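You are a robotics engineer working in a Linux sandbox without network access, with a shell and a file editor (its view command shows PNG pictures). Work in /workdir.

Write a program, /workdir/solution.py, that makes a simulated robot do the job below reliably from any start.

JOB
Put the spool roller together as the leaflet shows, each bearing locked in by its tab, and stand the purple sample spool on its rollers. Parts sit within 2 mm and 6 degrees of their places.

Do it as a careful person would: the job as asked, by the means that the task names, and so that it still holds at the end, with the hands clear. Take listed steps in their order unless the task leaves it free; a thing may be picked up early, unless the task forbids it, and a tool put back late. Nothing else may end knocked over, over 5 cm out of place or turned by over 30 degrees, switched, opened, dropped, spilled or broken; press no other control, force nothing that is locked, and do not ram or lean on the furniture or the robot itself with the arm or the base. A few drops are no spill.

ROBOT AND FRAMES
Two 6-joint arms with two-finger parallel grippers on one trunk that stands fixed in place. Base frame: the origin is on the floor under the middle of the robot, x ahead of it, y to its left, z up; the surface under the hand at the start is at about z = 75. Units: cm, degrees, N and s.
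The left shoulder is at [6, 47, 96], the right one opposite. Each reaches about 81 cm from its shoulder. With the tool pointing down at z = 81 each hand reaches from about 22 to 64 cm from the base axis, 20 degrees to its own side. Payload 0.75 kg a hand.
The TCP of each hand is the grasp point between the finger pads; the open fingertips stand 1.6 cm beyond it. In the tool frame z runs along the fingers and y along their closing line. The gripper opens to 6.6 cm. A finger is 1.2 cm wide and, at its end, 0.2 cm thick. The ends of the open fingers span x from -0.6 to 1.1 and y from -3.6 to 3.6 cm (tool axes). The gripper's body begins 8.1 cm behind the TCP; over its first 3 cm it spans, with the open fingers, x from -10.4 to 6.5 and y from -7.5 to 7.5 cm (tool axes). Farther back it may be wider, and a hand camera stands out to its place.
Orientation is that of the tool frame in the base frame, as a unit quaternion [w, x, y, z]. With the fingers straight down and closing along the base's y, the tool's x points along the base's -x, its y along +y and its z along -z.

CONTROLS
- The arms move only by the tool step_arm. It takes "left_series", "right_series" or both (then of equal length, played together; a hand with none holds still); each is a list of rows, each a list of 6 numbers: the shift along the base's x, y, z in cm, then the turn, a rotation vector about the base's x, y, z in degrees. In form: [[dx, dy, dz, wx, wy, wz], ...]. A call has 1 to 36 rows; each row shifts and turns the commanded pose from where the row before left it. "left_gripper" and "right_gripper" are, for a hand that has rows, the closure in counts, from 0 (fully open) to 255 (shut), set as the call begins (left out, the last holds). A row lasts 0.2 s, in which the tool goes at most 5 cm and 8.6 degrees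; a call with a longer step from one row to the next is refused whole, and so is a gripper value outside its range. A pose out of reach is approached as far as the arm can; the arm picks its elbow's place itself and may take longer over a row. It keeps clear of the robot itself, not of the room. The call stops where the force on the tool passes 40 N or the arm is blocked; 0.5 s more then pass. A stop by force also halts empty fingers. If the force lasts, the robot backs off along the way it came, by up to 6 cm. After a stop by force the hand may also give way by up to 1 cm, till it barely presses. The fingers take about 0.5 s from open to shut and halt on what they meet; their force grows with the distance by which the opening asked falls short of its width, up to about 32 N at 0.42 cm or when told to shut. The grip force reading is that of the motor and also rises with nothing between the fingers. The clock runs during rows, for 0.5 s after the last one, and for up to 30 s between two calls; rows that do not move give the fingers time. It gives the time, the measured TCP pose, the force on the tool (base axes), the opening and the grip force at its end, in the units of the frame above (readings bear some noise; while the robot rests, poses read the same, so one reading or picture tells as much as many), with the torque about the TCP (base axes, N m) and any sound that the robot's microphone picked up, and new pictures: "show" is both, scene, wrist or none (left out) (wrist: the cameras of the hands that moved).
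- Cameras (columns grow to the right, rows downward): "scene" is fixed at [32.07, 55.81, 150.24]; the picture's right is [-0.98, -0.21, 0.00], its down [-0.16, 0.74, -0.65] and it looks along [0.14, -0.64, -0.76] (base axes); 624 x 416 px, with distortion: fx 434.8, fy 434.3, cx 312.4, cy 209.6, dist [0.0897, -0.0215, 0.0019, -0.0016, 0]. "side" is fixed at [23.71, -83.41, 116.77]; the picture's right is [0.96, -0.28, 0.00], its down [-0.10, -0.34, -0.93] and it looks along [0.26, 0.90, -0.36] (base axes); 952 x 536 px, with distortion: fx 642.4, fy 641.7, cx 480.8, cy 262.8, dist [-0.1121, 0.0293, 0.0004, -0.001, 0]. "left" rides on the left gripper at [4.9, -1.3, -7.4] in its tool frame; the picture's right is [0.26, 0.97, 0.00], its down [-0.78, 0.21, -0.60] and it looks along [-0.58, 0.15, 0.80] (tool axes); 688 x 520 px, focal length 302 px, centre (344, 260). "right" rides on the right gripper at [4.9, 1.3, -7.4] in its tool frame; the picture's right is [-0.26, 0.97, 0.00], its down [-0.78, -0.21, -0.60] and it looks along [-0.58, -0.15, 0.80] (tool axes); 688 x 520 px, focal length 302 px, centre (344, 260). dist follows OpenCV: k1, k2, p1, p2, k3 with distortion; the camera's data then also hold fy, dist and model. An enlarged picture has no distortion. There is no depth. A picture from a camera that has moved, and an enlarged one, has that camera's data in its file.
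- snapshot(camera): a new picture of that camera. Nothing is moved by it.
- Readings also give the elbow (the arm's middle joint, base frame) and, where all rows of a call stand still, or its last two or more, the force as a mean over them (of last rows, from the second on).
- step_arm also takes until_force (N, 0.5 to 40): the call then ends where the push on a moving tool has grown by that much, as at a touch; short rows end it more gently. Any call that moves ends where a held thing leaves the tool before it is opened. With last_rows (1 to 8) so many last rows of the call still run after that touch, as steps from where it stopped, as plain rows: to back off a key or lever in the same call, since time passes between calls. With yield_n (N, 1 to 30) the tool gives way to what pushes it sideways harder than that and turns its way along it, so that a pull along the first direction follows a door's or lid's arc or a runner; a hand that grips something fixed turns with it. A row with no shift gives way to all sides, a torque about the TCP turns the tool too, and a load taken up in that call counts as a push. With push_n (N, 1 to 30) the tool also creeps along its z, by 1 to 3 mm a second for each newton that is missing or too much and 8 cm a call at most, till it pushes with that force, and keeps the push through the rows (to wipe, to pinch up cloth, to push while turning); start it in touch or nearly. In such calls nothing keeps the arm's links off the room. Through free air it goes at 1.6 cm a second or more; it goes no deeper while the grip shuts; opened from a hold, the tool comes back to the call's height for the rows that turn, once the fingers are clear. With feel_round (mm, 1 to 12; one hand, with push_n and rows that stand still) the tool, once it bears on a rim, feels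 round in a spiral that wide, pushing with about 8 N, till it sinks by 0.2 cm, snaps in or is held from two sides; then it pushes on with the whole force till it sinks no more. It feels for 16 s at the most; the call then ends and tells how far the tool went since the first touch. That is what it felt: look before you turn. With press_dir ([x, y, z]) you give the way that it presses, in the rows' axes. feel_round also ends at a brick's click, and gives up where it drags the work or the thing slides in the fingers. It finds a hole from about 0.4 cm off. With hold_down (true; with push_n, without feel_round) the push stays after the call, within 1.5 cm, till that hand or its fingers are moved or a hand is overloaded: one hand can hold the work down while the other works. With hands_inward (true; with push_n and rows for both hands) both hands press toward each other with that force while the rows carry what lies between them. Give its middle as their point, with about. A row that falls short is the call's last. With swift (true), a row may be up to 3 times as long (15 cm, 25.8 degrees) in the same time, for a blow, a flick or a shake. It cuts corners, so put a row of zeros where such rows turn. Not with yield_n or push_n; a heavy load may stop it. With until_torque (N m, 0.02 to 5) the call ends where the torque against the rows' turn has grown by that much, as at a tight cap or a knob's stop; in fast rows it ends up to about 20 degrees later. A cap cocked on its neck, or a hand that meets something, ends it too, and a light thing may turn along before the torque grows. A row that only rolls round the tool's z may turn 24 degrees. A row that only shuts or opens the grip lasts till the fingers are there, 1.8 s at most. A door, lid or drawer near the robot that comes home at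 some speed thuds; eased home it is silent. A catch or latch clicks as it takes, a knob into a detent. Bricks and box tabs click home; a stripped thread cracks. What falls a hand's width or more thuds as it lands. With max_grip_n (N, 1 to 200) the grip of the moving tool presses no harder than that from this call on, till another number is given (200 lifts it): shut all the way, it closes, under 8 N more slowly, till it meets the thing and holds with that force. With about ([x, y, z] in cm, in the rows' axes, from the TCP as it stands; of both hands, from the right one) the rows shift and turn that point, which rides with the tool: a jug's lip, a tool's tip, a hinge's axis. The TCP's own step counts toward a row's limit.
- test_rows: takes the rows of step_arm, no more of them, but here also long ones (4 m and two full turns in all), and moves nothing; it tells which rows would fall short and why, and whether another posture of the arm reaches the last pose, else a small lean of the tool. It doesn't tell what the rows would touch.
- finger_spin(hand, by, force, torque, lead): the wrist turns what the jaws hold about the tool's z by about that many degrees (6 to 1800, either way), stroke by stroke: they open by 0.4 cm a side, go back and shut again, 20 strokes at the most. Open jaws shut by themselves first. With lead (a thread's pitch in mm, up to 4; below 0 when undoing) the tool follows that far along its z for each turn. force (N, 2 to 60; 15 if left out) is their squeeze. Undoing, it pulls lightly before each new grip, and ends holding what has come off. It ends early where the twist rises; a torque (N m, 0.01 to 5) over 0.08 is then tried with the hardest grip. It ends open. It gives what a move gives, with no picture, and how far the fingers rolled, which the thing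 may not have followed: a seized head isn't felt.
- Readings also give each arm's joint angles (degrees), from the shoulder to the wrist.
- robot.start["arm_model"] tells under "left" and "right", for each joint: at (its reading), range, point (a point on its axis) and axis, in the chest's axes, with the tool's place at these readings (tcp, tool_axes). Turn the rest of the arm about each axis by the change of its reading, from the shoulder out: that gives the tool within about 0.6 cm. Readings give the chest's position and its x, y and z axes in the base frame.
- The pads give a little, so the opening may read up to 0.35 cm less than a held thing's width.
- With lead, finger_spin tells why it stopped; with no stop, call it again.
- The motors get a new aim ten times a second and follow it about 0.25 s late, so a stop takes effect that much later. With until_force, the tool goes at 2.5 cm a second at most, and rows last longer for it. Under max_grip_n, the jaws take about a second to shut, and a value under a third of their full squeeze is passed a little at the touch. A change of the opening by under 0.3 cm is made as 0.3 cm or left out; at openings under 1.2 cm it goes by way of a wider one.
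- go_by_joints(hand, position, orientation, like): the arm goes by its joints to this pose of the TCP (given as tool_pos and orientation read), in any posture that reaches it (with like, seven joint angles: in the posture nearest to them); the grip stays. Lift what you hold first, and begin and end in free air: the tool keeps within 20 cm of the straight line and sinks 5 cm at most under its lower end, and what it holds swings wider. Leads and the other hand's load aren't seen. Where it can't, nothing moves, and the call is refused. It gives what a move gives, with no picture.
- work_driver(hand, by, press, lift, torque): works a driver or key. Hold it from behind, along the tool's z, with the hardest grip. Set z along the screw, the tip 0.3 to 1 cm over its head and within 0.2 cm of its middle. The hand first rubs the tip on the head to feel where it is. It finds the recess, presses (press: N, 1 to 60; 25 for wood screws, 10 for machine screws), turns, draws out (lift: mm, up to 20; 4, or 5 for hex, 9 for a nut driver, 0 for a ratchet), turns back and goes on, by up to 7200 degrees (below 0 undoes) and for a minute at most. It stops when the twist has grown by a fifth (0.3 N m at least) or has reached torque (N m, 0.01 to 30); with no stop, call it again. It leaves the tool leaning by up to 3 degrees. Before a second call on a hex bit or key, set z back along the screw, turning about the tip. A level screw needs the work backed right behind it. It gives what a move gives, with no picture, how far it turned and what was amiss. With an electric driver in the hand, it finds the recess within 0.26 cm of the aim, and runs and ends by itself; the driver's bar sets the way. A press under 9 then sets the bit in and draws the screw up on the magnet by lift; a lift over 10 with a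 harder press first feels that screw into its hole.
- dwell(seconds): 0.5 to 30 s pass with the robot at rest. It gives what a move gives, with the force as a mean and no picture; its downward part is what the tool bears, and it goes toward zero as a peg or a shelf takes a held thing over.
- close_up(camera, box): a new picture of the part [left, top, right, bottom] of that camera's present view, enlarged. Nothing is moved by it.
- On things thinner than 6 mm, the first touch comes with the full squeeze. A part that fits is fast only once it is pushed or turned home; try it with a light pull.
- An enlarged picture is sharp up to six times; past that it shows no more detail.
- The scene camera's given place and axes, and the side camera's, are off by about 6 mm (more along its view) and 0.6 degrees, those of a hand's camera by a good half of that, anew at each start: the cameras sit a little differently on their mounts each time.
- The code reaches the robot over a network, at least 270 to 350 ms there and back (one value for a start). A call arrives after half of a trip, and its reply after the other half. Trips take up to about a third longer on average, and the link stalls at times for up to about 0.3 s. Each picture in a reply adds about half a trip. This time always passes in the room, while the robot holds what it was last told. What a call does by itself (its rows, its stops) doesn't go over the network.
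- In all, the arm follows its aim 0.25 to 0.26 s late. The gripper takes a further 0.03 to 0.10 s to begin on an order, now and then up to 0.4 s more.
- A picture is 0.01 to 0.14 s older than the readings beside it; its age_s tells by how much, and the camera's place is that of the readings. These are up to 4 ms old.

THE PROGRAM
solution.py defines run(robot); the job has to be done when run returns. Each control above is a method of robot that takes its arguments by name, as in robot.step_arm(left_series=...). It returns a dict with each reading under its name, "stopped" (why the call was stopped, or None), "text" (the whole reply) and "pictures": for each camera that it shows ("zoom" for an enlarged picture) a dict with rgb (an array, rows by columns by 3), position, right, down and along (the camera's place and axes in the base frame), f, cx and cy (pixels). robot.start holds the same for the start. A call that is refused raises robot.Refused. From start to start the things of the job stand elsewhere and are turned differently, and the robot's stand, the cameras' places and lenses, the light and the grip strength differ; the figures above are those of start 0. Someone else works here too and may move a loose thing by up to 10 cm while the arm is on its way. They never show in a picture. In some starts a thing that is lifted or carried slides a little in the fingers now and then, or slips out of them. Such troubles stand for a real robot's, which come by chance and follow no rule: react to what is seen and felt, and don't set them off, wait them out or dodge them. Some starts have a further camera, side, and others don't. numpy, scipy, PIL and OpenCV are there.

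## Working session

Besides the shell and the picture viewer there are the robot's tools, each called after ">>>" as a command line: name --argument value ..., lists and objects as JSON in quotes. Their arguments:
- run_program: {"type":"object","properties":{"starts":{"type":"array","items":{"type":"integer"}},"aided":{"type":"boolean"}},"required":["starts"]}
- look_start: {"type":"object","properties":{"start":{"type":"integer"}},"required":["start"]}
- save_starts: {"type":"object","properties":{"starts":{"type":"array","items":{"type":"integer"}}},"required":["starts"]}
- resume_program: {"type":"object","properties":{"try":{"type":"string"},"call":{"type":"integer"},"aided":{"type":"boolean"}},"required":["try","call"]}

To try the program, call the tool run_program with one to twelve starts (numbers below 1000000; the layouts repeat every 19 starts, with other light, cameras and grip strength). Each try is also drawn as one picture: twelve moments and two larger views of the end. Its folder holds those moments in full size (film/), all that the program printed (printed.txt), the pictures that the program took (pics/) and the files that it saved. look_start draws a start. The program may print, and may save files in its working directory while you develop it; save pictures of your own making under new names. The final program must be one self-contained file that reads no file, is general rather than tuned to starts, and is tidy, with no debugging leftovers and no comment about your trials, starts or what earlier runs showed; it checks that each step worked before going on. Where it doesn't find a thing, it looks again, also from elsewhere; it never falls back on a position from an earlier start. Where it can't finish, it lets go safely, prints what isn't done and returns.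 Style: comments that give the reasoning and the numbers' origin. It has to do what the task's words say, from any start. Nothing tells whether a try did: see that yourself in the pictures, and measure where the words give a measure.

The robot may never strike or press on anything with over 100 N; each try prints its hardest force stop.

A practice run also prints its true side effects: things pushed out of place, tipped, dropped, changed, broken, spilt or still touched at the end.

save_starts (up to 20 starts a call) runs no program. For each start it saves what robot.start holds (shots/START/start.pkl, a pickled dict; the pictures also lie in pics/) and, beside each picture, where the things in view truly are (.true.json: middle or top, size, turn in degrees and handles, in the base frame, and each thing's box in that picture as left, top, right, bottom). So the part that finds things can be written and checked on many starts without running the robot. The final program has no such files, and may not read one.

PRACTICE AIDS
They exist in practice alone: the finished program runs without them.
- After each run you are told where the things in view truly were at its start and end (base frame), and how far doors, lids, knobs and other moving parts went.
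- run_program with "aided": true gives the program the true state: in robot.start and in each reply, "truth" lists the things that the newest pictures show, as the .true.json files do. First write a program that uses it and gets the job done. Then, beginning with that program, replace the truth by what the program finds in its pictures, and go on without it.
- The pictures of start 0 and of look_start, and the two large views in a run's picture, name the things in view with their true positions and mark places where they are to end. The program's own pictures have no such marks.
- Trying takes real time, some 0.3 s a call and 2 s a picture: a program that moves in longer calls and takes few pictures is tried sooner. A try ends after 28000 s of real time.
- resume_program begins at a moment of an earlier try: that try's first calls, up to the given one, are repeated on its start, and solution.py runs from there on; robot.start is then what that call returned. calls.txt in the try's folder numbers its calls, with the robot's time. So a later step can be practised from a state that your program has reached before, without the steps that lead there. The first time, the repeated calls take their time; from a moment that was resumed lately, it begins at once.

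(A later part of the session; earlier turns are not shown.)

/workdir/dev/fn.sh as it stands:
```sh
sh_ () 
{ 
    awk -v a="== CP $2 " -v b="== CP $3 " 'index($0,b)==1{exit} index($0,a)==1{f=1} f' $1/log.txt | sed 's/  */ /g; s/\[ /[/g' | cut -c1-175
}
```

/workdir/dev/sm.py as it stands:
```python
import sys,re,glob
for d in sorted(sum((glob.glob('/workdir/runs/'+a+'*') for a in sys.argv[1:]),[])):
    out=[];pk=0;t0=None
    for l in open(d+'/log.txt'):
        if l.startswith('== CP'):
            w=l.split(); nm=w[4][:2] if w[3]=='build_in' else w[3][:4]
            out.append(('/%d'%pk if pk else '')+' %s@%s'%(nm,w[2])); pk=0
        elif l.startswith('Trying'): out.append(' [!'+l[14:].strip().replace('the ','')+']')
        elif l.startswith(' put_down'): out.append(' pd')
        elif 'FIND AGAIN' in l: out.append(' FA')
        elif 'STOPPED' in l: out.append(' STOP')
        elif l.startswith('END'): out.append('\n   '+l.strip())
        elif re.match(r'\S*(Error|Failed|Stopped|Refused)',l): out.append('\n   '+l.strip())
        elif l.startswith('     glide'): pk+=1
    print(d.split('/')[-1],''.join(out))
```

>>> run_program --starts '[148,149,150,151,152,153,154,155,156,157,158,159]'

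```text
start 148: the program ran to its end; ended at 1655 s after 773 calls; force stops 0; side effects: none; picture: runs/042_start148/film.png
truly, at the start (base frame, cm): roller base middle [42.5, -10.0, 75.7], turned -90.0 degrees; side frame middle [35.5, 3.7, 77.9], turned 84.0 degrees; roller middle [42.6, 11.3, 76.7], turned -96.0 degrees; small bearing middle [31.1, 9.6, 76.5], turned -96.0 degrees; locking tab middle [31.2, 14.4, 77.2], turned -96.0 degrees; small bearing middle [36.1, 9.0, 76.5], turned -96.0 degrees; locking tab middle [36.7, 13.8, 77.2], turned -96.0 degrees; side frame middle [36.1, -23.7, 77.9], turned -87.0 degrees; roller middle [42.7, -31.8, 76.7], turned -87.0 degrees; small bearing middle [31.4, -29.4, 76.5], turned -87.0 degrees; locking tab middle [31.2, -34.2, 77.2], turned -87.0 degrees; small bearing middle [39.0, -30.0, 76.5], turned 118.0 degrees; locking tab middle [39.1, -36.4, 75.9], turned 150.0 degrees; filament guide middle [37.8, 23.9, 77.7], turned -96.0 degrees; sample spool middle [37.3, -44.9, 82.0], turned -87.0 degrees; roller tray middle [36.9, 16.0, 75.6], turned -96.0 degrees
truly, at the end (base frame, cm): roller base middle [33.8, -8.3, 75.7], turned -93.0 degrees; side frame middle [34.0, -4.0, 77.9], turned 87.0 degrees; roller middle [30.7, -8.1, 78.8], turned -93.0 degrees; small bearing middle [37.0, -4.6, 78.8], turned 87.0 degrees; locking tab middle [37.0, -4.0, 80.0], turned -93.0 degrees; small bearing middle [31.0, -4.3, 78.8], turned -93.0 degrees; locking tab middle [31.0, -3.7, 80.0], turned -93.0 degrees; side frame middle [33.5, -12.5, 77.9], turned -93.0 degrees; roller middle [36.8, -8.4, 78.8], turned 87.0 degrees; small bearing middle [36.6, -12.3, 78.8], turned 87.0 degrees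; locking tab middle [36.5, -12.8, 80.0], turned -93.0 degrees; locking tab middle [30.5, -12.5, 80.0], turned -93.0 degrees; filament guide middle [28.2, -8.0, 77.7], turned -93.0 degrees; sample spool middle [33.8, -8.3, 85.5], turned -93.0 degrees; spool tray middle [36.6, -36.0, 75.6], turned -87.0 degrees; roller tray middle [37.0, 15.9, 75.6], turned -97.0 degrees
truly, parts that move: brass insert slides from 0 (shut) to 3 (open) mm: 0 at the start, 0 to 0 on the way, 0 at the end

start 149: the program ran to its end; ended at 1577 s after 727 calls; force stops 0; side effects: none; picture: runs/042_start149/film.png
truly, at the start (base frame, cm): roller base middle [55.9, -4.4, 75.7], turned -86.0 degrees; side frame middle [48.3, 9.0, 77.9], turned 95.0 degrees; roller middle [53.8, 17.9, 76.7], turned -85.0 degrees; small bearing middle [42.9, 13.9, 76.5], turned -85.0 degrees; locking tab middle [42.0, 18.6, 77.2], turned -85.0 degrees; small bearing middle [47.9, 14.3, 76.5], turned -85.0 degrees; locking tab middle [47.5, 19.1, 77.2], turned -85.0 degrees; side frame middle [47.3, -19.0, 77.9], turned -89.0 degrees; roller middle [53.7, -27.3, 76.7], turned -89.0 degrees; small bearing middle [42.4, -24.5, 76.5], turned -89.0 degrees; locking tab middle [42.0, -29.3, 77.2], turned -89.0 degrees; small bearing middle [47.4, -24.4, 76.5], turned -89.0 degrees; locking tab middle [45.1, -33.9, 75.9], turned 97.0 degrees; filament guide middle [46.6, 29.3, 77.7], turned -85.0 degrees; sample spool middle [47.8, -40.2, 82.0], turned -89.0 degrees; spool tray middle [47.5, -31.4, 75.6], turned -89.0 degrees
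truly, at the end (base frame, cm): roller base middle [43.8, -2.9, 75.7], turned -88.0 degrees; side frame middle [43.7, 1.4, 77.9], turned 92.0 degrees; roller middle [46.8, -2.8, 78.8], turned -88.0 degrees; small bearing middle [46.7, 1.0, 78.8], turned -88.0 degrees; locking tab middle [40.6, 1.4, 80.0], turned -89.0 degrees; small bearing middle [40.7, 0.8, 78.8], turned -88.0 degrees; locking tab middle [46.6, 1.5, 80.0], turned -88.0 degrees; side frame middle [43.9, -7.2, 77.9], turned -88.0 degrees; roller middle [40.8, -3.0, 78.8], turned 92.0 degrees; small bearing middle [46.9, -6.7, 78.8], turned 92.0 degrees; locking tab middle [40.9, -7.4, 80.0], turned -88.0 degrees; small bearing middle [40.9, -6.8, 78.8], turned 92.0 degrees; locking tab middle [46.9, -7.2, 80.0], turned 92.0 degrees; filament guide middle [38.2, -3.1, 77.7], turned -89.0 degrees; sample spool middle [43.8, -2.8, 85.5], turned 92.0 degrees; spool tray middle [47.4, -31.4, 75.6], turned -89.0 degrees

start 150: the program ran to its end; ended at 1784 s after 839 calls; force stops 0; side effects: none; picture: runs/042_start150/film.png
truly, at the start (base frame, cm): roller base middle [35.5, -9.6, 75.7], turned -169.0 degrees; side frame middle [37.3, 5.9, 77.9], turned 96.0 degrees; roller middle [42.6, 14.8, 76.7], turned -84.0 degrees; small bearing middle [31.7, 10.6, 76.5], turned -84.0 degrees; locking tab middle [30.7, 15.3, 77.2], turned -84.0 degrees; small bearing middle [36.7, 11.2, 76.5], turned -84.0 degrees; locking tab middle [36.2, 15.9, 77.2], turned -84.0 degrees; side frame middle [38.2, -25.1, 77.9], turned -91.0 degrees; roller middle [44.2, -33.5, 76.7], turned -91.0 degrees; small bearing middle [33.1, -30.3, 76.5], turned -91.0 degrees; locking tab middle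 [32.5, -35.1, 77.2], turned -91.0 degrees; small bearing middle [37.4, -33.6, 76.5], turned 167.0 degrees; locking tab middle [38.0, -35.2, 77.2], turned -91.0 degrees; filament guide middle [35.1, 26.1, 77.7], turned -84.0 degrees; sample spool middle [37.8, -46.2, 82.0], turned -91.0 degrees; roller tray middle [36.0, 18.1, 75.6], turned -84.0 degrees
truly, at the end (base frame, cm): roller base middle [33.9, -8.2, 75.7], turned -89.0 degrees; side frame middle [33.9, -3.9, 77.9], turned 91.0 degrees; roller middle [30.9, -8.2, 78.8], turned -89.0 degrees; small bearing middle [37.0, -12.1, 78.8], turned -89.0 degrees; locking tab middle [36.9, -3.8, 80.0], turned -89.0 degrees; small bearing middle [30.9, -4.3, 78.8], turned 91.0 degrees; locking tab middle [30.9, -3.8, 80.0], turned -89.0 degrees; side frame middle [34.0, -12.5, 77.9], turned -89.0 degrees; roller middle [37.0, -8.1, 78.8], turned 91.0 degrees; small bearing middle [30.9, -12.2, 78.8], turned 91.0 degrees; locking tab middle [31.0, -12.7, 80.0], turned -89.0 degrees; small bearing middle [36.9, -4.4, 78.8], turned 91.0 degrees; locking tab middle [37.0, -12.6, 80.0], turned 91.0 degrees; filament guide middle [28.4, -8.3, 77.7], turned 91.0 degrees; sample spool middle [33.9, -8.0, 85.5], turned 91.0 degrees; spool tray middle [38.5, -37.4, 75.6], turned -92.0 degrees
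truly, parts that move: brass insert slides from 0 (shut) to 3 (open) mm: 0 at the start, 0 to 0 on the way, 0 at the end

start 151: the program ran to its end; ended at 1570 s after 728 calls; force stops 0; side effects: none; picture: runs/042_start151/film.png
truly, at the start (base frame, cm): roller base middle [39.0, 0.0, 75.7], turned -92.0 degrees; side frame middle [33.1, 14.8, 77.9], turned 96.0 degrees; roller middle [38.3, 23.8, 76.7], turned -84.0 degrees; small bearing middle [27.5, 19.5, 76.5], turned -84.0 degrees; locking tab middle [26.5, 24.3, 77.2], turned -84.0 degrees; small bearing middle [32.5, 20.1, 76.5], turned -84.0 degrees; locking tab middle [31.9, 24.9, 77.2], turned -84.0 degrees; side frame middle [32.0, -14.8, 77.9], turned -89.0 degrees; roller middle [38.4, -23.0, 76.7], turned -89.0 degrees; small bearing middle [27.1, -20.2, 76.5], turned -89.0 degrees; locking tab middle [26.7, -25.0, 77.2], turned -89.0 degrees; small bearing middle [35.3, -19.4, 76.5], turned -178.0 degrees; locking tab middle [33.7, -30.4, 75.9], turned 89.0 degrees; filament guide middle [30.8, 35.0, 77.7], turned -84.0 degrees; sample spool middle [32.5, -35.9, 82.0], turned -89.0 degrees; roller tray middle [31.7, 27.1, 75.6], turned -84.0 degrees
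truly, at the end (base frame, cm): roller base middle [33.8, 0.2, 75.7], turned -90.0 degrees; side frame middle [33.8, 4.5, 77.9], turned 90.0 degrees; roller middle [30.7, 0.2, 78.8], turned -90.0 degrees; small bearing middle [36.8, 4.1, 78.8], turned 90.0 degrees; locking tab middle [36.8, 4.6, 80.0], turned -90.0 degrees; small bearing middle [30.7, 4.1, 78.8], turned 90.0 degrees; locking tab middle [30.8, 4.6, 80.0], turned -90.0 degrees; side frame middle [33.8, -4.1, 77.9], turned -90.0 degrees; roller middle [36.8, 0.3, 78.8], turned -90.0 degrees; small bearing middle [36.8, -3.6, 78.8], turned 90.0 degrees; locking tab middle [36.8, -4.1, 80.0], turned -90.0 degrees; small bearing middle [30.8, -3.6, 78.8], turned 90.0 degrees; locking tab middle [30.8, -4.2, 80.0], turned 90.0 degrees; filament guide middle [28.2, 0.2, 77.7], turned -90.0 degrees; sample spool middle [33.8, 0.3, 85.5], turned -90.0 degrees; spool tray middle [32.5, -27.1, 75.6], turned -89.0 degrees
truly, parts that move: insert press knob slides from 0 (shut) to 75 (open) mm: -0 at the start, -0 to -0 on the way, -0 at the end

start 152: the program ran to its end; ended at 1485 s after 675 calls; force stops 0; side effects: none; picture: runs/042_start152/film.png
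truly, at the start (base frame, cm): roller base middle [52.6, -3.9, 75.7], turned -78.0 degrees; side frame middle [47.2, 10.9, 77.9], turned 91.0 degrees; roller middle [53.2, 19.4, 76.7], turned -89.0 degrees; small bearing middle [42.0, 16.2, 76.5], turned -89.0 degrees; locking tab middle [41.4, 20.9, 77.2], turned -89.0 degrees; small bearing middle [47.0, 16.3, 76.5], turned -89.0 degrees; locking tab middle [46.9, 21.1, 77.2], turned -89.0 degrees; side frame middle [46.6, -18.5, 77.9], turned -93.0 degrees; roller middle [53.3, -31.1, 76.7], turned -123.0 degrees; small bearing middle [42.8, -22.0, 76.5], turned -51.0 degrees; locking tab middle [42.3, -33.4, 75.9], turned 32.0 degrees; small bearing middle [46.3, -23.8, 76.5], turned -93.0 degrees; locking tab middle [46.4, -33.1, 75.9], turned -10.0 degrees; filament guide middle [46.7, 31.3, 77.7], turned -89.0 degrees; sample spool middle [45.5, -39.6, 82.0], turned -93.0 degrees; roller tray middle [46.9, 23.3, 75.6], turned -89.0 degrees
truly, at the end (base frame, cm): roller base middle [42.9, -2.3, 75.7], turned -89.0 degrees; side frame middle [42.8, 2.0, 77.9], turned 91.0 degrees; roller middle [45.9, -2.3, 78.8], turned -89.0 degrees; small bearing middle [45.8, 2.9, 78.8], turned -89.0 degrees; locking tab middle [41.5, 20.8, 77.2], turned -88.0 degrees; small bearing middle [39.8, 1.5, 78.8], turned -89.0 degrees; locking tab middle [47.0, 21.0, 77.2], turned -88.0 degrees; side frame middle [43.0, -6.6, 77.9], turned -89.0 degrees; roller middle [39.9, -2.4, 78.8], turned 91.0 degrees; small bearing middle [39.7, -16.8, 75.7], turned -86.0 degrees; locking tab middle [42.4, -33.8, 75.9], turned 32.0 degrees; small bearing middle [40.0, -6.1, 78.8], turned 91.0 degrees; locking tab middle [46.4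, -33.4, 75.9], turned -9.0 degrees; filament guide middle [46.7, 31.2, 77.7], turned -88.0 degrees; sample spool middle [45.6, -40.0, 82.0], turned -93.0 degrees; spool tray middle [46.0, -31.2, 75.6], turned -93.0 degrees

start 153: the program ran to its end; ended at 1792 s after 851 calls; force stops 0; side effects: none; picture: runs/042_start153/film.png
truly, at the start (base frame, cm): roller base middle [55.2, 6.9, 75.7], turned 79.0 degrees; side frame middle [45.3, 22.1, 77.9], turned 88.0 degrees; roller middle [51.8, 30.2, 76.7], turned -92.0 degrees; small bearing middle [40.5, 27.6, 76.5], turned -92.0 degrees; locking tab middle [40.2, 32.4, 77.2], turned -92.0 degrees; small bearing middle [45.5, 27.4, 76.5], turned -92.0 degrees; locking tab middle [45.7, 32.2, 77.2], turned -92.0 degrees; side frame middle [46.4, -9.5, 77.9], turned -86.0 degrees; roller middle [53.1, -17.5, 76.7], turned -86.0 degrees; small bearing middle [41.7, -15.2, 76.5], turned -86.0 degrees; locking tab middle [41.6, -20.0, 77.2], turned -86.0 degrees; small bearing middle [45.7, -16.8, 76.5], turned 98.0 degrees; locking tab middle [48.8, -24.0, 75.9], turned -21.0 degrees; filament guide middle [46.0, 42.4, 77.7], turned -92.0 degrees; sample spool middle [47.9, -30.6, 82.0], turned -86.0 degrees; spool tray middle [47.2, -21.9, 75.6], turned -86.0 degrees
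truly, at the end (base frame, cm): roller base middle [41.4, 5.5, 75.7], turned 86.0 degrees; side frame middle [41.7, 9.8, 77.9], turned 86.0 degrees; roller middle [38.3, 5.8, 78.8], turned -94.0 degrees; small bearing middle [38.6, 9.6, 78.8], turned -94.0 degrees; locking tab middle [44.6, 9.7, 80.0], turned -94.0 degrees; small bearing middle [44.7, 9.2, 78.8], turned -94.0 degrees; locking tab middle [38.7, 10.1, 80.0], turned -94.0 degrees; side frame middle [41.1, 1.3, 77.9], turned -94.0 degrees; roller middle [44.4, 5.4, 78.8], turned -94.0 degrees; small bearing middle [44.1, 1.5, 78.8], turned 86.0 degrees; locking tab middle [38.1, 1.4, 80.0], turned -94.0 degrees; small bearing middle [38.1, 1.9, 78.8], turned -94.0 degrees; locking tab middle [44.0, 1.0, 80.0], turned 86.0 degrees; filament guide middle [47.0, 5.1, 77.7], turned -94.0 degrees; sample spool middle [41.4, 5.6, 85.5], turned -94.0 degrees; roller tray middle [46.0, 34.4, 75.6], turned -92.0 degrees

start 154: the program ran to its end; ended at 1844 s after 889 calls; force stops 0; side effects: none; picture: runs/042_start154/film.png
truly, at the start (base frame, cm): roller base middle [62.9, -7.7, 75.7], turned -74.0 degrees; side frame middle [49.7, 8.3, 77.9], turned 90.0 degrees; roller middle [55.9, 16.6, 76.7], turned -90.0 degrees; small bearing middle [44.7, 13.7, 76.5], turned -90.0 degrees; locking tab middle [44.2, 18.5, 77.2], turned -90.0 degrees; small bearing middle [49.7, 13.6, 76.5], turned -90.0 degrees; locking tab middle [49.7, 18.4, 77.2], turned -90.0 degrees; side frame middle [52.9, -23.8, 77.9], turned -93.0 degrees; roller middle [58.7, -32.4, 76.7], turned -93.0 degrees; small bearing middle [47.7, -28.9, 76.5], turned -93.0 degrees; locking tab middle [47.0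, -33.7, 77.2], turned -93.0 degrees; small bearing middle [54.2, -30.9, 76.5], turned 57.0 degrees; locking tab middle [50.7, -39.4, 75.9], turned -27.0 degrees; filament guide middle [49.7, 28.6, 77.7], turned -90.0 degrees; sample spool middle [52.1, -44.9, 82.0], turned -93.0 degrees; roller tray middle [49.7, 20.6, 75.6], turned -90.0 degrees
truly, at the end (base frame, cm): roller base middle [45.9, -6.2, 75.7], turned -90.0 degrees; side frame middle [46.0, -1.9, 77.9], turned 90.0 degrees; roller middle [49.0, -6.3, 78.8], turned -90.0 degrees; small bearing middle [49.0, -2.4, 78.8], turned -90.0 degrees; locking tab middle [49.0, -1.9, 80.0], turned -90.0 degrees; small bearing middle [43.0, -2.4, 78.8], turned -90.0 degrees; locking tab middle [43.0, -1.8, 80.0], turned -90.0 degrees; side frame middle [45.9, -10.6, 77.9], turned -90.0 degrees; roller middle [42.9, -6.3, 78.8], turned 90.0 degrees; small bearing middle [42.9, -10.1, 78.8], turned 90.0 degrees; locking tab middle [48.9, -10.7, 80.0], turned 90.0 degrees; locking tab middle [42.9, -10.6, 80.0], turned 90.0 degrees; filament guide middle [40.3, -6.2, 77.7], turned -90.0 degrees; sample spool middle [45.9, -6.1, 85.5], turned -91.0 degrees; spool tray middle [52.5, -36.2, 75.6], turned -93.0 degrees; roller tray middle [49.6, 20.7, 75.6], turned -90.0 degrees

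start 155: the program ran to its end; ended at 1549 s after 704 calls; force stops 0; side effects: none; picture: runs/042_start155/film.png
truly, at the start (base frame, cm): roller base middle [36.0, -3.9, 75.7], turned -88.0 degrees; side frame middle [32.6, 10.0, 77.9], turned 94.0 degrees; roller middle [38.1, 18.7, 76.7], turned -86.0 degrees; small bearing middle [27.2, 14.9, 76.5], turned -86.0 degrees; locking tab middle [26.3, 19.7, 77.2], turned -86.0 degrees; small bearing middle [32.2, 15.3, 76.5], turned -86.0 degrees; locking tab middle [31.8, 20.1, 77.2], turned -86.0 degrees; side frame middle [31.8, -19.2, 77.9], turned -90.0 degrees; roller middle [38.3, -26.5, 76.7], turned -177.0 degrees; small bearing middle [26.8, -24.5, 76.5], turned -90.0 degrees; locking tab middle [26.3, -29.3, 77.2], turned -90.0 degrees; small bearing middle [31.0, -22.9, 76.5], turned 93.0 degrees; locking tab middle [35.0, -34.5, 75.9], turned -26.0 degrees; filament guide middle [31.1, 30.2, 77.7], turned -86.0 degrees; sample spool middle [31.9, -40.3, 82.0], turned -90.0 degrees; roller tray middle [31.7, 22.3, 75.6], turned -86.0 degrees
truly, at the end (base frame, cm): roller base middle [35.2, -4.1, 75.7], turned -88.0 degrees; side frame middle [35.1, 0.2, 77.9], turned 92.0 degrees; roller middle [38.3, -4.0, 78.8], turned -88.0 degrees; small bearing middle [38.1, -0.2, 78.8], turned 92.0 degrees; locking tab middle [32.1, 0.1, 80.0], turned -88.0 degrees; small bearing middle [32.1, -0.4, 78.8], turned 92.0 degrees; locking tab middle [38.1, 0.3, 80.0], turned -88.0 degrees; side frame middle [35.4, -8.4, 77.9], turned -88.0 degrees; roller middle [32.2, -4.3, 78.8], turned -88.0 degrees; small bearing middle [38.4, -7.9, 78.8], turned 92.0 degrees; locking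 tab middle [32.4, -8.6, 80.0], turned -88.0 degrees; small bearing middle [32.4, -8.1, 78.8], turned -88.0 degrees; locking tab middle [38.4, -8.4, 80.0], turned 92.0 degrees; filament guide middle [29.6, -4.3, 77.7], turned 92.0 degrees; sample spool middle [35.2, -4.2, 85.5], turned 92.0 degrees; spool tray middle [31.8, -31.5, 75.6], turned -90.0 degrees
truly, parts that move: insert press knob slides from 0 (shut) to 75 (open) mm: -0 at the start, -0 to -0 on the way, -0 at the end

start 156: the program ran to its end; ended at 1631 s after 753 calls; force stops 0; side effects: none; picture: runs/042_start156/film.png
truly, at the start (base frame, cm): roller base middle [45.1, -7.2, 75.7], turned 81.0 degrees; side frame middle [45.9, 6.6, 77.9], turned 93.0 degrees; roller middle [51.7, 15.3, 76.7], turned -87.0 degrees; small bearing middle [40.7, 11.7, 76.5], turned -87.0 degrees; locking tab middle [39.9, 16.5, 77.2], turned -87.0 degrees; small bearing middle [45.7, 12.0, 76.5], turned -87.0 degrees; locking tab middle [45.4, 16.8, 77.2], turned -87.0 degrees; side frame middle [48.1, -25.0, 77.9], turned -93.0 degrees; roller middle [55.9, -32.1, 76.7], turned -83.0 degrees; small bearing middle [42.8, -30.1, 76.5], turned -93.0 degrees; locking tab middle [41.5, -38.6, 75.9], turned -63.0 degrees; small bearing middle [49.7, -33.0, 76.5], turned -144.0 degrees; locking tab middle [46.3, -39.2, 75.9], turned 132.0 degrees; filament guide middle [44.9, 27.0, 77.7], turned -87.0 degrees; sample spool middle [47.0, -46.1, 82.0], turned -93.0 degrees; roller tray middle [45.3, 19.0, 75.6], turned -87.0 degrees
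truly, at the end (base frame, cm): roller base middle [42.0, -7.8, 75.7], turned -89.0 degrees; side frame middle [41.9, -3.5, 77.9], turned 91.0 degrees; roller middle [45.0, -7.8, 78.8], turned -89.0 degrees; small bearing middle [44.9, -3.9, 78.8], turned -89.0 degrees; locking tab middle [44.9, -3.4, 80.0], turned -89.0 degrees; small bearing middle [38.9, -4.0, 78.8], turned -89.0 degrees; locking tab middle [38.9, -3.5, 80.0], turned -89.0 degrees; side frame middle [42.0, -12.1, 77.9], turned -89.0 degrees; roller middle [38.9, -7.9, 78.8], turned 91.0 degrees; small bearing middle [39.0, -11.8, 78.8], turned 91.0 degrees; locking tab middle [45.1, -12.2, 80.0], turned 91.0 degrees; small bearing middle [45.0, -11.6, 78.8], turned 91.0 degrees; locking tab middle [39.1, -12.3, 80.0], turned 91.0 degrees; filament guide middle [36.4, -7.9, 77.7], turned -89.0 degrees; sample spool middle [42.0, -7.7, 85.5], turned -89.0 degrees; spool tray middle [47.4, -37.3, 75.6], turned -93.0 degrees

start 157: the program ran to its end; ended at 1554 s after 750 calls; force stops 0; side effects: none; picture: runs/042_start157/film.png
truly, at the start (base frame, cm): roller base middle [41.5, -13.9, 75.7], turned -107.0 degrees; side frame middle [43.7, 0.8, 77.9], turned 89.0 degrees; roller middle [50.0, 9.0, 76.7], turned -91.0 degrees; small bearing middle [38.7, 6.2, 76.5], turned -91.0 degrees; locking tab middle [38.4, 11.0, 77.2], turned -91.0 degrees; small bearing middle [43.7, 6.1, 76.5], turned -91.0 degrees; locking tab middle [43.9, 10.9, 77.2], turned -91.0 degrees; side frame middle [41.0, -29.1, 77.9], turned -87.0 degrees; roller middle [47.6, -37.2, 76.7], turned -87.0 degrees; small bearing middle [36.2, -34.7, 76.5], turned -87.0 degrees; locking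 tab middle [36.0, -39.5, 77.2], turned -87.0 degrees; small bearing middle [41.2, -34.4, 76.5], turned -87.0 degrees; locking tab middle [41.5, -39.2, 77.2], turned -87.0 degrees; filament guide middle [44.1, 21.1, 77.7], turned -91.0 degrees; sample spool middle [42.1, -50.2, 82.0], turned -87.0 degrees; roller tray middle [43.9, 13.1, 75.6], turned -91.0 degrees
truly, at the end (base frame, cm): roller base middle [37.3, -13.6, 75.7], turned -91.0 degrees; side frame middle [37.3, -17.8, 77.9], turned -91.0 degrees; roller middle [40.3, -13.6, 78.8], turned -90.0 degrees; small bearing middle [40.3, -17.5, 78.8], turned -91.0 degrees; locking tab middle [40.3, -9.2, 80.0], turned -91.0 degrees; small bearing middle [40.4, -9.8, 78.8], turned -91.0 degrees; locking tab middle [34.3, -9.2, 80.0], turned -91.0 degrees; side frame middle [37.3, -9.3, 77.9], turned 89.0 degrees; roller middle [34.3, -13.5, 78.8], turned 89.0 degrees; small bearing middle [34.3, -9.7, 78.8], turned -91.0 degrees; locking tab middle [40.3, -18.0, 80.0], turned -91.0 degrees; small bearing middle [34.3, -17.4, 78.8], turned 89.0 degrees; locking tab middle [34.2, -17.9, 80.0], turned 89.0 degrees; filament guide middle [31.7, -13.5, 77.7], turned -90.0 degrees; sample spool middle [37.3, -13.5, 85.5], turned 89.0 degrees; spool tray middle [41.6, -41.4, 75.6], turned -87.0 degrees

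start 158: the program ran to its end; ended at 1688 s after 773 calls; force stops 0; side effects: none; picture: runs/042_start158/film.png
truly, at the start (base frame, cm): roller base middle [52.9, -3.5, 75.7], turned 178.0 degrees; side frame middle [46.8, 10.2, 77.9], turned 89.0 degrees; roller middle [53.1, 18.5, 76.7], turned -91.0 degrees; small bearing middle [41.9, 15.7, 76.5], turned -91.0 degrees; locking tab middle [41.5, 20.5, 77.2], turned -91.0 degrees; small bearing middle [46.9, 15.6, 76.5], turned -91.0 degrees; locking tab middle [47.0, 20.4, 77.2], turned -91.0 degrees; side frame middle [46.8, -19.2, 77.9], turned -90.0 degrees; roller middle [53.0, -27.5, 76.7], turned -90.0 degrees; small bearing middle [40.9, -22.7, 76.5], turned 144.0 degrees; locking tab middle [41.3, -29.3, 77.2], turned -90.0 degrees; small bearing middle [46.8, -24.5, 76.5], turned -90.0 degrees; locking tab middle [44.3, -32.5, 75.9], turned -76.0 degrees; filament guide middle [47.1, 30.6, 77.7], turned -91.0 degrees; sample spool middle [46.9, -40.3, 82.0], turned -90.0 degrees; spool tray middle [46.8, -31.5, 75.6], turned -90.0 degrees
truly, at the end (base frame, cm): roller base middle [42.8, -2.8, 75.7], turned -91.0 degrees; side frame middle [42.9, 1.5, 77.9], turned 89.0 degrees; roller middle [45.9, -2.9, 78.8], turned -91.0 degrees; small bearing middle [45.9, 1.0, 78.8], turned -91.0 degrees; locking tab middle [45.9, 1.5, 80.0], turned -91.0 degrees; small bearing middle [39.8, 1.0, 78.8], turned -91.0 degrees; locking tab middle [39.9, 1.6, 80.0], turned -91.0 degrees; side frame middle [42.7, -7.2, 77.9], turned -91.0 degrees; roller middle [39.8, -2.8, 78.8], turned 89.0 degrees; small bearing middle [45.8, -6.8, 78.8], turned -91.0 degrees; locking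 tab middle [45.8, -7.3, 80.0], turned -91.0 degrees; small bearing middle [39.7, -6.7, 78.8], turned 89.0 degrees; locking tab middle [39.8, -7.2, 80.0], turned 89.0 degrees; filament guide middle [37.2, -2.8, 77.7], turned -91.0 degrees; sample spool middle [42.8, -2.8, 85.5], turned -91.0 degrees; spool tray middle [46.7, -31.5, 75.6], turned -90.0 degrees

start 159: the program ran to its end; ended at 2015 s after 954 calls; force stops 0; side effects: none; picture: runs/042_start159/film.png
truly, at the start (base frame, cm): roller base middle [50.1, -4.6, 75.7], turned 72.0 degrees; side frame middle [51.7, 10.5, 77.9], turned 95.0 degrees; roller middle [57.1, 19.3, 76.7], turned -85.0 degrees; small bearing middle [46.2, 15.4, 76.5], turned -85.0 degrees; locking tab middle [45.3, 20.1, 77.2], turned -85.0 degrees; small bearing middle [51.2, 15.8, 76.5], turned -85.0 degrees; locking tab middle [50.8, 20.6, 77.2], turned -85.0 degrees; side frame middle [51.8, -19.2, 77.9], turned -90.0 degrees; roller middle [58.0, -27.5, 76.7], turned -90.0 degrees; small bearing middle [46.8, -26.6, 76.5], turned 52.0 degrees; locking tab middle [46.3, -29.3, 77.2], turned -90.0 degrees; small bearing middle [53.6, -24.6, 76.5], turned 1.0 degrees; locking tab middle [53.7, -30.4, 76.3], turned 121.0 degrees; filament guide middle [49.9, 30.8, 77.7], turned -85.0 degrees; sample spool middle [51.9, -40.3, 82.0], turned -90.0 degrees; spool tray middle [51.8, -31.5, 75.6], turned -90.0 degrees
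truly, at the end (base frame, cm): roller base middle [47.2, -2.4, 75.7], turned -87.0 degrees; side frame middle [47.0, 1.9, 77.9], turned 93.0 degrees; roller middle [50.2, -2.3, 78.8], turned -87.0 degrees; small bearing middle [50.0, 1.6, 78.8], turned -87.0 degrees; locking tab middle [50.0, 2.1, 80.0], turned -87.0 degrees; small bearing middle [44.0, 1.3, 78.8], turned -87.0 degrees; locking tab middle [44.0, 1.8, 80.0], turned -87.0 degrees; side frame middle [47.4, -6.7, 77.9], turned -87.0 degrees; roller middle [44.2, -2.6, 78.8], turned 93.0 degrees; small bearing middle [50.4, -6.1, 78.8], turned -88.0 degrees; locking tab middle [44.4, -6.9, 80.0], turned -87.0 degrees; small bearing middle [44.4, -6.4, 78.8], turned 93.0 degrees; locking tab middle [50.4, -6.6, 80.0], turned 93.0 degrees; filament guide middle [41.6, -2.7, 77.7], turned -88.0 degrees; sample spool middle [47.2, -2.3, 85.5], turned 93.0 degrees; spool tray middle [51.6, -31.6, 75.6], turned -90.0 degrees
```

```bash
cd /workdir/dev; python3 sm.py 042 | cut -c1-900
```

```text
042_start148  get_@0 plac@92 pd STOP [!stopped in row 5 (right hand): held thing left tool; commanded pose is now measured one] FA plac@109 pd fr@131/5 fr@164/3 ro@197/6 ro@226/6 be@262/1 be@291/1 push@318 be@364 [!bearing sits badly in fingers] be@382 [!bearing sits badly in fingers] be@383 [!bearing sits badly in fingers] pd be@395/2 be@431/1 push@461 ta@521/5 ta@563/5 ta@602/5 ta@641 pd/5 gu@705/3 sp@737/5 None@772 None@772
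   END t 1655 cpu 141 calls 773 pics 191 built 15
042_start149  get_@0 plac@92 pd fr@116/4 fr@151/5 ro@189/6 ro@220/5 be@258/1 be@288/1 push@319 be@369/1 be@399/1 push@428 ta@491/5 ta@531/5 ta@569/5 ta@611/5 gu@648/5 sp@683/11 None@725 None@725
   END t 1576 cpu 129 calls 727 pics 178 built 15
042_start150  get_@0 plac@121 pd fr@144/3 fr@178/5 ro@216/6 ro@248/7 be@280/1 be@310/1 push@339 be@379/1 be@411 pd FA/2 push@477 ta@536/5 ta@580/5 ta@619/5 ta@659/5 gu@699/9 sp@740 [!spool does not sit right]/7 sp@801/5 None@838 None@838
   END t 1784 cpu 184 calls 839 pics 228 built 15
042_start151  get_@0 plac@119 pd fr@145/3 fr@173/3 ro@205/6 ro@233 [!roller does not go down]/5 ro@261/6 be@283/1 be@310/1 push@336 be@377/1 be@406/1 push@436 ta@497/5 ta@535/5 ta@578/5 ta@617/5 gu@655/3 sp@683/11 None@726 None@726
   END t 1570 cpu 144 calls 728 pics 195 built 15
042_start152  get_@0 plac@107 pd fr@135/5 fr@177/3 ro@208/6 ro@239/6 be@270 FA [!bearing does not sit right]/1 be@319/2 be@351/2 push@384 be@428/2 be@459 FA [!no grasp suits bearing] be@464 FA FA FA [!fingers shut to wrong width for bearing] be@508 FA FA [!no grasp suits bearing] be@528 FA FA [!fingers shut to wrong width for bearing] be@563 FA FA [!fingers shut to wrong width for bearing] be@598 FA FA FA [!no grasp suits bearing] be@627 FA FA FA [!fingers shut to wrong width for bearing] be@673
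   END t 1485 cpu 218 calls 675 pics 266 built 8
042_start153  get_@0 plac@91 pd fr@111/3 fr@145/3 ro@177/6 ro@207/6 be@241/1 be@269/1 push@301 be@344/2 be@375 FA [!bearing does not sit right]/1 be@426 pd/3 push@488 ta@534/5 ta@576/5 ta@614 [!tab does not go in]/3 ta@657/5 ta@683 pd/5 gu@752/3 sp@785 pd/9 None@849 None@849
   END t 1792 cpu 167 calls 851 pics 214 built 15
042_start154  get_@0 plac@92 pd fr@118/4 fr@150/4 ro@188/5 ro@229/6 be@268/1 be@296/1 push@335 be@374/1 be@405/1 push@440 ta@493 FA [!tab does not sit right]/5 ta@552 pd [!tab does not find face of frame]/3 ta@607/5 ta@634/5 ta@678 [!tab does not go down]/4 ta@727/5 ta@758 pd/5 gu@821/3 sp@853/5 None@888 None@888
   END t 1844 cpu 151 calls 889 pics 211 built 15
042_start155  get_@0 plac@106 fr@106/4 fr@137/7 ro@182/6 ro@212/6 be@246/2 be@282/1 push@310 be@346/2 be@379/1 push@407 ta@457/5 ta@498/5 ta@533/5 ta@575 pd/5 gu@638/3 sp@671/5 None@702 None@702
   END t 1548 cpu 137 calls 704 pics 189 built 15
042_start156  get_@0 plac@99 pd fr@126/3 fr@155/5 ro@190/6 ro@223/6 be@254/1 be@283/1 push@311 be@352/3 be@387/1 push@416 push@467 ta@503/5 ta@542/5 ta@585/5 ta@626 pd/5 gu@690/3 sp@719/7 None@752 None@752
   END t 1631 cpu 146 calls 753 pics 200 built 15
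042_start157  get_@0 plac@90 pd fr@111/3 fr@142/4 ro@175 [!roller does not go down]/5 ro@206/6 ro@227/7 be@269/4 be@309/1 push@337 be@380/1 be@407/2 push@441 ta@501/5 ta@538/5 ta@577/5 ta@622/5 gu@664/13 sp@712/5 None@748 None@748
   END t 1554 cpu 129 calls 750 pics 176 built 15
042_start158  get_@0 plac@91 pd pd fr@142/4 fr@181/3 ro@212/6 ro@248/6 be@281/2 be@315/1 push@340 be@381/1 be@411/1 push@444 ta@501/5 ta@544/5 ta@584/5 ta@624 pd/5 gu@689/10 sp@739/5 None@772 None@772
   END t 1688 cpu 131 calls 773 pics 189 built 15
042_start159  get_@0 plac@132 [!fingers do not get round base] plac@149 FA pd pd fr@207/8 fr@252/3 ro@288/6 ro@323/5 be@360/1 be@387/1 push@416 [!a bearing does not go home] push@473 be@513/2 be@540/1 push@571 push@622 ta@663/5 ta@704/5 ta@747/5 ta@788 [!fingers shut to wrong width for tab] ta@805 pd/5 gu@881/5 sp@914/6 None@952 None@952
   END t 2015 cpu 188 calls 954 pics 245 built 15
```

```bash
cd /workdir/runs; . ../dev/fn.sh; sh_ 042_start152 270 351 | cut -c1-150;  sh_ 042_start152 428 563 | cut -c1-150
```

```text
== CP 270 build_in bearing t 603 cpu 76 pics 98
 take_aim 270 left q [49.9 48.76 51.93 -0.54 66.62 141.11] slack [0.32 -1.13 1.01 -0.16 -0.27 -0.03] sag [0.34 -0.14 0.32 -0.34 -0.34 0.51]
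 look bearing True [43.34 -22.31 76.49] [0.05 -0.01 0. 0.05 0.04 0.18] sp 0.00 sh 0.82 vw 0.98 col 1.00 p058_look_bearing
 take 275 right bearing cost 3.9 w 2.20 gap 3.10 lean 25 [43.34 -22.31 76.49]
 last look 1.00 p059_lastlook
 shut 2.07
 took gap 2.07 miss [0. -0.02 -0.04 -0.02 0. 0. ]
 hold 286 True [0.05 -0.05 0.01 0.18 0.35 0.39] raw [0.06 -0.05 -0. 0.19 0.35 0.39] lean 24 sp 0.59 sh 0.82 vw 0.91 col 1.00 p060_hold
 assembly 287 right True [-0.05 0.01 0.03 0.41 -0.08 0.36] z 75.01 whole 0.88 sp 0.04 sh 0.92 vw 0.61 col 0.79 p061_asm
 cradle 287
 glide 290 [-0.01 0.09 0.48 0.14 0.1 -0.26] F [-2.4 -4. 0.8]
 lean 291 [-0.06 0.08 0.05 0.24 0.38 -0.06] F [-1.5 -1.3 1.9]
 assembly 296 right True [0.03 0.02 0.01 0.16 -0.01 0.05] z 75.02 whole 0.86 sp 0.00 sh 0.96 vw 0.82 col 0.96 p062_asm
 sits 297 right bearing False [0.02 -1.12 -0.08 39.99 -0.47 -1.3 ] out 1.45 sp 0.47 sh 0.56 vw 0.66 col 0.88 p063_sits
 assembly 299 right True [0.01 -0. -0.01 -0.02 -0.09 -0.12] z 75.01 whole 0.86 sp 0.06 sh 0.93 vw 0.88 col 0.93 p064_asm
 sits 300 right bearing False [-0. -0.8 0.18 28.27 -0.87 3.84] out 1.45 sp 0.62 sh 0.59 vw 0.82 col 0.86 p065_sits
 assembly 302 right True [-0.05 -0. -0.01 -0.01 -0.06 0.05] z 75.00 whole 0.89 sp 0.05 sh 0.91 vw 0.90 col 0.82 p066_asm
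 sits 303 right bearing False [0.18 -0.84 0.3 36.8 0.36 -23.97] out 1.45 sp 0.57 sh 0.53 vw 0.62 col 1.00 p067_sits
 assembly 305 right True [0.12 0.01 0. 0.12 -0.19 -0.4 ] z 75.01 whole 0.85 sp 0.13 sh 0.96 vw 0.89 col 0.95 p068_asm
 sits 306 right bearing False [0.27 -0.91 0.14 10.02 0.25 28.01] out 1.45 sp 0.86 sh 0.57 vw 0.75 col 0.89 p069_sits
 look bearing False [40.65 -7.72 78.78] [0. 0. 0. 0. 0. 0.] sp 0.00 sh 0.64 vw 0.09 col 0.00 p070_look_bearing
 FIND AGAIN bearing [40.65 -7.72 78.78]
 recognise right bearing no [42.51 -1.12 77.41] sp 0.49 sh 0.59 vw 0.85 col 0.71 p071_rec_bearing_n
 recognise right bearing no [40.84 -13.17 76.18] sp 0.00 sh 0.50 vw 1.00 col 0.95 p072_rec_bearing_n
 recognise right bearing no [43.59 -6.9 77.43] sp 0.77 sh 0.59 vw 0.75 col 0.94 p073_rec_bearing_n
 recognise right bearing no [40.85 -13.58 75.41] sp 0.12 sh 0.50 vw 0.70 col 0.74 p074_rec_bearing_n
 recognise right bearing no [42.48 -2.59 77.39] sp 0.20 sh 0.57 vw 0.74 col 0.35 p075_rec_bearing_n
 recognise right bearing no [44.06 -6.43 77.4 ] sp 0.75 sh 0.59 vw 0.31 col 1.00 p076_rec_bearing_n
 recognise right bearing no [44.03 -6.59 77.25] sp 0.72 sh 0.60 vw 0.45 col 1.00 p077_rec_bearing_n
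 recognise right bearing no [45.01 -0.65 77.4 ] sp 0.50 sh 0.54 vw 0.91 col 0.88 p078_rec_bearing_n
 recognise right bearing no [40.87 -13.53 75.37] sp 0.13 sh 0.55 vw 0.70 col 0.71 p079_rec_bearing_n
 recognise right bearing YES [40.87 -13.09 76.04] sp 0.00 sh 0.64 vw 1.00 col 1.00 p080_rec_bearing_y
 scan right [40.94 -7.72 76. ] t 689 cpu 102 []
Trying again: the bearing does not sit right
 recover 319 [(6.59, array([-2.55, 1.37, -19.14, -45.67, 5.17, -145.1 ]))]
== CP 319 build_in bearing t 689 cpu 102 pics 123
 take_aim 319 right q [37.8 17.87 85.01 10.53 73. -63.51] slack [0.23 -0.18 -0.09 -0.05 -0.31 0.22] sag [-0.14 -0.05 -0.34 0.2 0.54 -0.22]
 look bearing True [48.01 15.78 76.49] [0.11 -0.1 -0. -0.01 0. -2.04] sp 0.00 sh 0.83 vw 0.87 col 1.00 p081_look_bearing
 take 324 left bearing cost 4.1 w 2.20 gap 3.10 lean 25 [48.01 15.78 76.49]
 last look 1.00 p082_lastlook
 shut 2.07
 took gap 2.07 miss [0. -0.09 0.02 -0.2 0. 0. ]
 hold 333 True [-0.07 0.02 -0.01 -0.16 0.16 -0.24] raw [-0.1 0.03 0.06 -0.18 0.18 -0.23] lean 25 sp 0.45 sh 0.82 vw 0.89 col 1.00 p083_hold
 assembly 334 left True [-0.11 -0.13 -0.01 -0.21 0.1 -0. ] z 75.00 whole 0.84 sp 0.04 sh 0.93 vw 0.75 col 1.00 p084_asm
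 cradle 334
 glide 337 [0.09 0.1 0.44 -0.05 0.12 0.16] F [-2.3 3.9 0.3]
 lean 340 [0.04 0.12 -0.05 0.19 0.09 0.39] F [-4.2 3.8 2.5]
 glide 341 [0.09 -0.06 0.53 -0.05 -0.28 -0.17] F [0. 0.2 -2.6]
 lean 345 [-0.01 -0.04 -0. 0.04 -0.01 -0.08] F [1. 1.1 2.8]
 assembly 350 left True [0.01 0.03 0.01 -0.02 0.1 -0.1 ] z 75.00 whole 0.86 sp 0.11 sh 0.93 vw 0.81 col 1.00 p085_asm
 sits 351 left bearing True [-0. -0.07 -0.03 -0.35 0. -0.42] out 1.40 sp 0.72 sh 0.91 vw 0.91 col 1.00 p086_sits
== CP 428 build_in bearing t 911 cpu 121 pics 145
 look bearing True [43. 15.61 76.49] [0.08 -0.23 0. -0.06 -0. -1.27] sp 0.00 sh 0.84 vw 0.87 col 1.00 p101_look_bearing
 take 432 left bearing cost 4.1 w 2.20 gap 3.10 lean 25 [43. 15.61 76.49]
 last look 1.00 p102_lastlook
 shut 2.07
 took gap 2.07 miss [0. -0.03 0.09 0.07 0. 0. ]
 hold 443 True [0.01 0.02 0.03 -0.26 0.61 -0.32] raw [-0. 0.03 0.05 -0.29 0.62 -0.31] lean 25 sp 0.40 sh 0.82 vw 0.89 col 1.00 p103_hold
 assembly 444 left True [0.05 -0.12 -0.03 0.68 -0.47 0.07] z 74.98 whole 0.84 sp 0.00 sh 0.89 vw 0.59 col 1.00 p104_asm
 cradle 444
 glide 447 [0.16 0.09 0.56 -0.15 -0.35 0.07] F [-4. 4.6 0.3]
 lean 451 [-0.07 0.21 -0.12 0.21 0.25 -0.16] F [-2.7 2.5 4.1]
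 glide 452 [0.11 -0.03 0.4 0.33 0.11 -0.11] F [0.5 0.4 -2.1]
 lean 453 [-0.07 0.03 -0.09 -0.04 -0.03 -0.34] F [1.3 -0.3 1.5]
 assembly 458 left True [-0.03 -0.01 0.02 -0.21 0.01 -0.18] z 75.00 whole 0.89 sp 0.07 sh 0.93 vw 0.78 col 0.97 p105_asm
 sits 459 left bearing True [-0.02 0.07 -0.02 -0.48 0. -0.3 ] out 1.53 sp 0.71 sh 0.86 vw 0.91 col 1.00 p106_sits
== CP 459 build_in bearing t 973 cpu 126 pics 152
 FIND AGAIN bearing [40.87 -13.09 76.04]
 recognise right bearing no [42.54 -1.74 77.4 ] sp 0.45 sh 0.59 vw 0.89 col 0.86 p107_rec_bearing_n
 recognise right bearing YES [40.87 -13.04 75.94] sp 0.00 sh 0.73 vw 0.96 col 1.00 p108_rec_bearing_y
 scan right [41.01 -13.09 76. ] t 985 cpu 130 []
Trying again: no grasp suits the bearing
 recover 464 [(6.59, array([7.35, -16.07, -31.52, -19.7 , 19.13, -87.58]))]
== CP 464 build_in bearing t 985 cpu 130 pics 155
 look bearing False [40.87 -13.04 75.94] [0. 0. 0. 0. 0. 0.] sp 0.01 sh 0.41 vw 0.61 col 0.66 p109_look_bearing
 FIND AGAIN bearing [40.87 -13.04 75.94]
 recognise right bearing no [44.49 -1.42 77.37] sp 0.57 sh 0.47 vw 0.94 col 0.85 p110_rec_bearing_n
 recognise right bearing no [42.44 -1.32 77.35] sp 0.39 sh 0.55 vw 0.85 col 0.83 p111_rec_bearing_n
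 recognise right bearing no [43.71 -7.55 77.46] sp 0.78 sh 0.54 vw 0.91 col 0.94 p112_rec_bearing_n
 recognise right bearing YES [40.87 -12.99 76. ] sp 0.00 sh 0.77 vw 1.00 col 1.00 p113_rec_bearing_y
 scan right [41.01 -13.04 76. ] t 1005 cpu 138 []
 look bearing False [40.87 -13.04 76.1 ] [0. 0. 0. 0. 0. 0.] sp 0.00 sh 0.54 vw 0.96 col 1.00 p114_look_bearing
 FIND AGAIN bearing [40.87 -13.04 76.1 ]
 recognise right bearing no [42.39 -1.39 77.39] sp 0.44 sh 0.57 vw 0.81 col 0.80 p115_rec_bearing_n
 recognise right bearing no [43.9 -6.46 76.57] sp 0.00 sh 0.65 vw 0.20 col 1.00 p116_rec_bearing_n
 recognise right bearing no [45.02 -1.58 77.55] sp 0.39 sh 0.58 vw 0.83 col 0.79 p117_rec_bearing_n
 recognise right bearing no [42.49 -1.33 77.37] sp 0.39 sh 0.55 vw 0.89 col 0.74 p118_rec_bearing_n
 recognise right bearing no [44.11 -6.31 76.65] sp 0.00 sh 0.60 vw 0.13 col 1.00 p119_rec_bearing_n
 recognise right bearing YES [40.86 -13.02 76.04] sp 0.00 sh 0.75 vw 1.00 col 1.00 p120_rec_bearing_y
 scan right [41.01 -13.04 76. ] t 1023 cpu 144 []
 look bearing False [40.86 -13.04 76.1 ] [0. 0. 0. 0. 0. 0.] sp 0.00 sh 0.56 vw 0.96 col 1.00 p121_look_bearing
 FIND AGAIN bearing [40.86 -13.04 76.1 ]
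 recognise right bearing no [44.83 -1.39 77.45] sp 0.38 sh 0.51 vw 0.93 col 0.87 p122_rec_bearing_n
 recognise right bearing no [42.54 -1.3 77.34] sp 0.37 sh 0.57 vw 0.89 col 0.79 p123_rec_bearing_n
 recognise right bearing no [43.71 -7.83 77.37] sp 0.72 sh 0.57 vw 0.91 col 0.89 p124_rec_bearing_n
 recognise right bearing YES [40.88 -13.04 76.1 ] sp 0.00 sh 0.74 vw 1.00 col 1.00 p125_rec_bearing_y
 scan right [41.01 -13.04 76. ] t 1043 cpu 149 []
 take 493 right bearing cost 3.7 w 0.70 gap 1.60 lean 3 [40.88 -13.04 76.1 ]
 last look 1.00 p126_lastlook
 shut 0.00
Trying again: the fingers shut to the wrong width for the bearing
 recover 507 [(1.55, array([-0.23, -0.14, 0.11, -0.15, -0.27, 0.06]))]
== CP 508 build_in bearing t 1076 cpu 150 pics 179
 take_aim 508 right q [45.78 37.39 81.33 -0.8 64.33 -129.04] slack [0.19 -0.84 -0.43 0.14 -0.08 -0.08] sag [0.02 -0.36 0.95 -0.31 -0.36 0.27]
 look bearing False [40.88 -13.04 76.1 ] [0. 0. 0. 0. 0. 0.] sp 0.01 sh 0.47 vw 0.45 col 1.00 p127_look_bearing
 FIND AGAIN bearing [40.88 -13.04 76.1 ]
 recognise right bearing no [42.5 -2.1 77.41] sp 0.38 sh 0.61 vw 0.78 col 0.66 p128_rec_bearing_n
 recognise right bearing no [44.45 -6.54 77.42] sp 0.78 sh 0.67 vw 0.15 col 1.00 p129_rec_bearing_n
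 recognise right bearing no [44.82 -2.17 77.44] sp 0.32 sh 0.50 vw 0.85 col 0.52 p130_rec_bearing_n
 recognise right bearing no [43.57 -7.79 77.4 ] sp 0.75 sh 0.59 vw 0.87 col 0.94 p131_rec_bearing_n
 recognise right bearing YES [40.76 -13.53 75.9 ] sp 0.00 sh 0.68 vw 0.69 col 1.00 p132_rec_bearing_y
 scan right [41.01 -13.04 76. ] t 1109 cpu 156 []
 FIND AGAIN bearing [40.76 -13.53 75.9 ]
 recognise right bearing no [41.99 -1.37 77.32] sp 0.40 sh 0.86 vw 0.02 col 0.00 p133_rec_bearing_n
 recognise right bearing no [43.75 -7.69 76.75] sp 0.65 sh 0.54 vw 0.82 col 0.97 p134_rec_bearing_n
 recognise right bearing no [44.63 -2.89 78.29] sp 0.32 sh 0.51 vw 0.80 col 0.55 p135_rec_bearing_n
 recognise right bearing YES [40.79 -13.58 76.04] sp 0.00 sh 0.71 vw 0.70 col 1.00 p136_rec_bearing_y
 scan right [41.01 -13.53 76. ] t 1120 cpu 162 []
Trying again: no grasp suits the bearing
 recover 528 [(6.59, array([2.15, 10.16, -17.49, -10.83, -33.02, 132.94]))]
== CP 528 build_in bearing t 1120 cpu 162 pics 192
 look bearing False [40.79 -13.58 76.1 ] [0. 0. 0. 0. 0. 0.] sp 0.01 sh 0.46 vw 0.98 col 0.75 p137_look_bearing
 FIND AGAIN bearing [40.79 -13.58 76.1 ]
 recognise right bearing no [42.56 -1.72 77.39] sp 0.45 sh 0.57 vw 0.91 col 0.88 p138_rec_bearing_n
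 recognise right bearing no [44.09 -6.54 76.64] sp 0.00 sh 0.76 vw 0.18 col 1.00 p139_rec_bearing_n
 recognise right bearing no [45.87 -6.96 77.38] sp 0.90 sh 0.64 vw 0.20 col 1.00 p140_rec_bearing_n
 recognise right bearing YES [40.78 -13.61 76.16] sp 0.00 sh 0.69 vw 0.70 col 1.00 p141_rec_bearing_y
 scan right [41.01 -13.58 76. ] t 1150 cpu 167 []
 look bearing False [40.79 -13.57 76.1 ] [0. 0. 0. 0. 0. 0.] sp 0.00 sh 0.48 vw 0.98 col 0.70 p142_look_bearing
 FIND AGAIN bearing [40.79 -13.57 76.1 ]
 recognise right bearing no [42.48 -1.73 77.37] sp 0.35 sh 0.54 vw 0.87 col 0.75 p143_rec_bearing_n
 recognise right bearing no [44.09 -6.43 76.61] sp 0.00 sh 0.67 vw 0.16 col 1.00 p144_rec_bearing_n
 recognise right bearing YES [40.79 -13.51 75.96] sp 0.00 sh 0.71 vw 0.70 col 1.00 p145_rec_bearing_y
 scan right [41.01 -13.57 76. ] t 1180 cpu 172 []
 look bearing True [40.92 -13.51 76.5 ] [0.13 -0. 0.54 5.21 -0.21 -0.61] sp 0.00 sh 0.77 vw 0.38 col 1.00 p146_look_bearing
 take 553 right bearing cost 4.2 w 2.20 gap 3.10 lean 25 [40.92 -13.51 76.5 ]
 last look 0.81 p147_lastlook
 shut 0.00
Trying again: the fingers shut to the wrong width for the bearing
 recover 562 [(3.11, array([0.08, 0.02, 0.17, -0.2 , 0.03, -0.21]))]
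```

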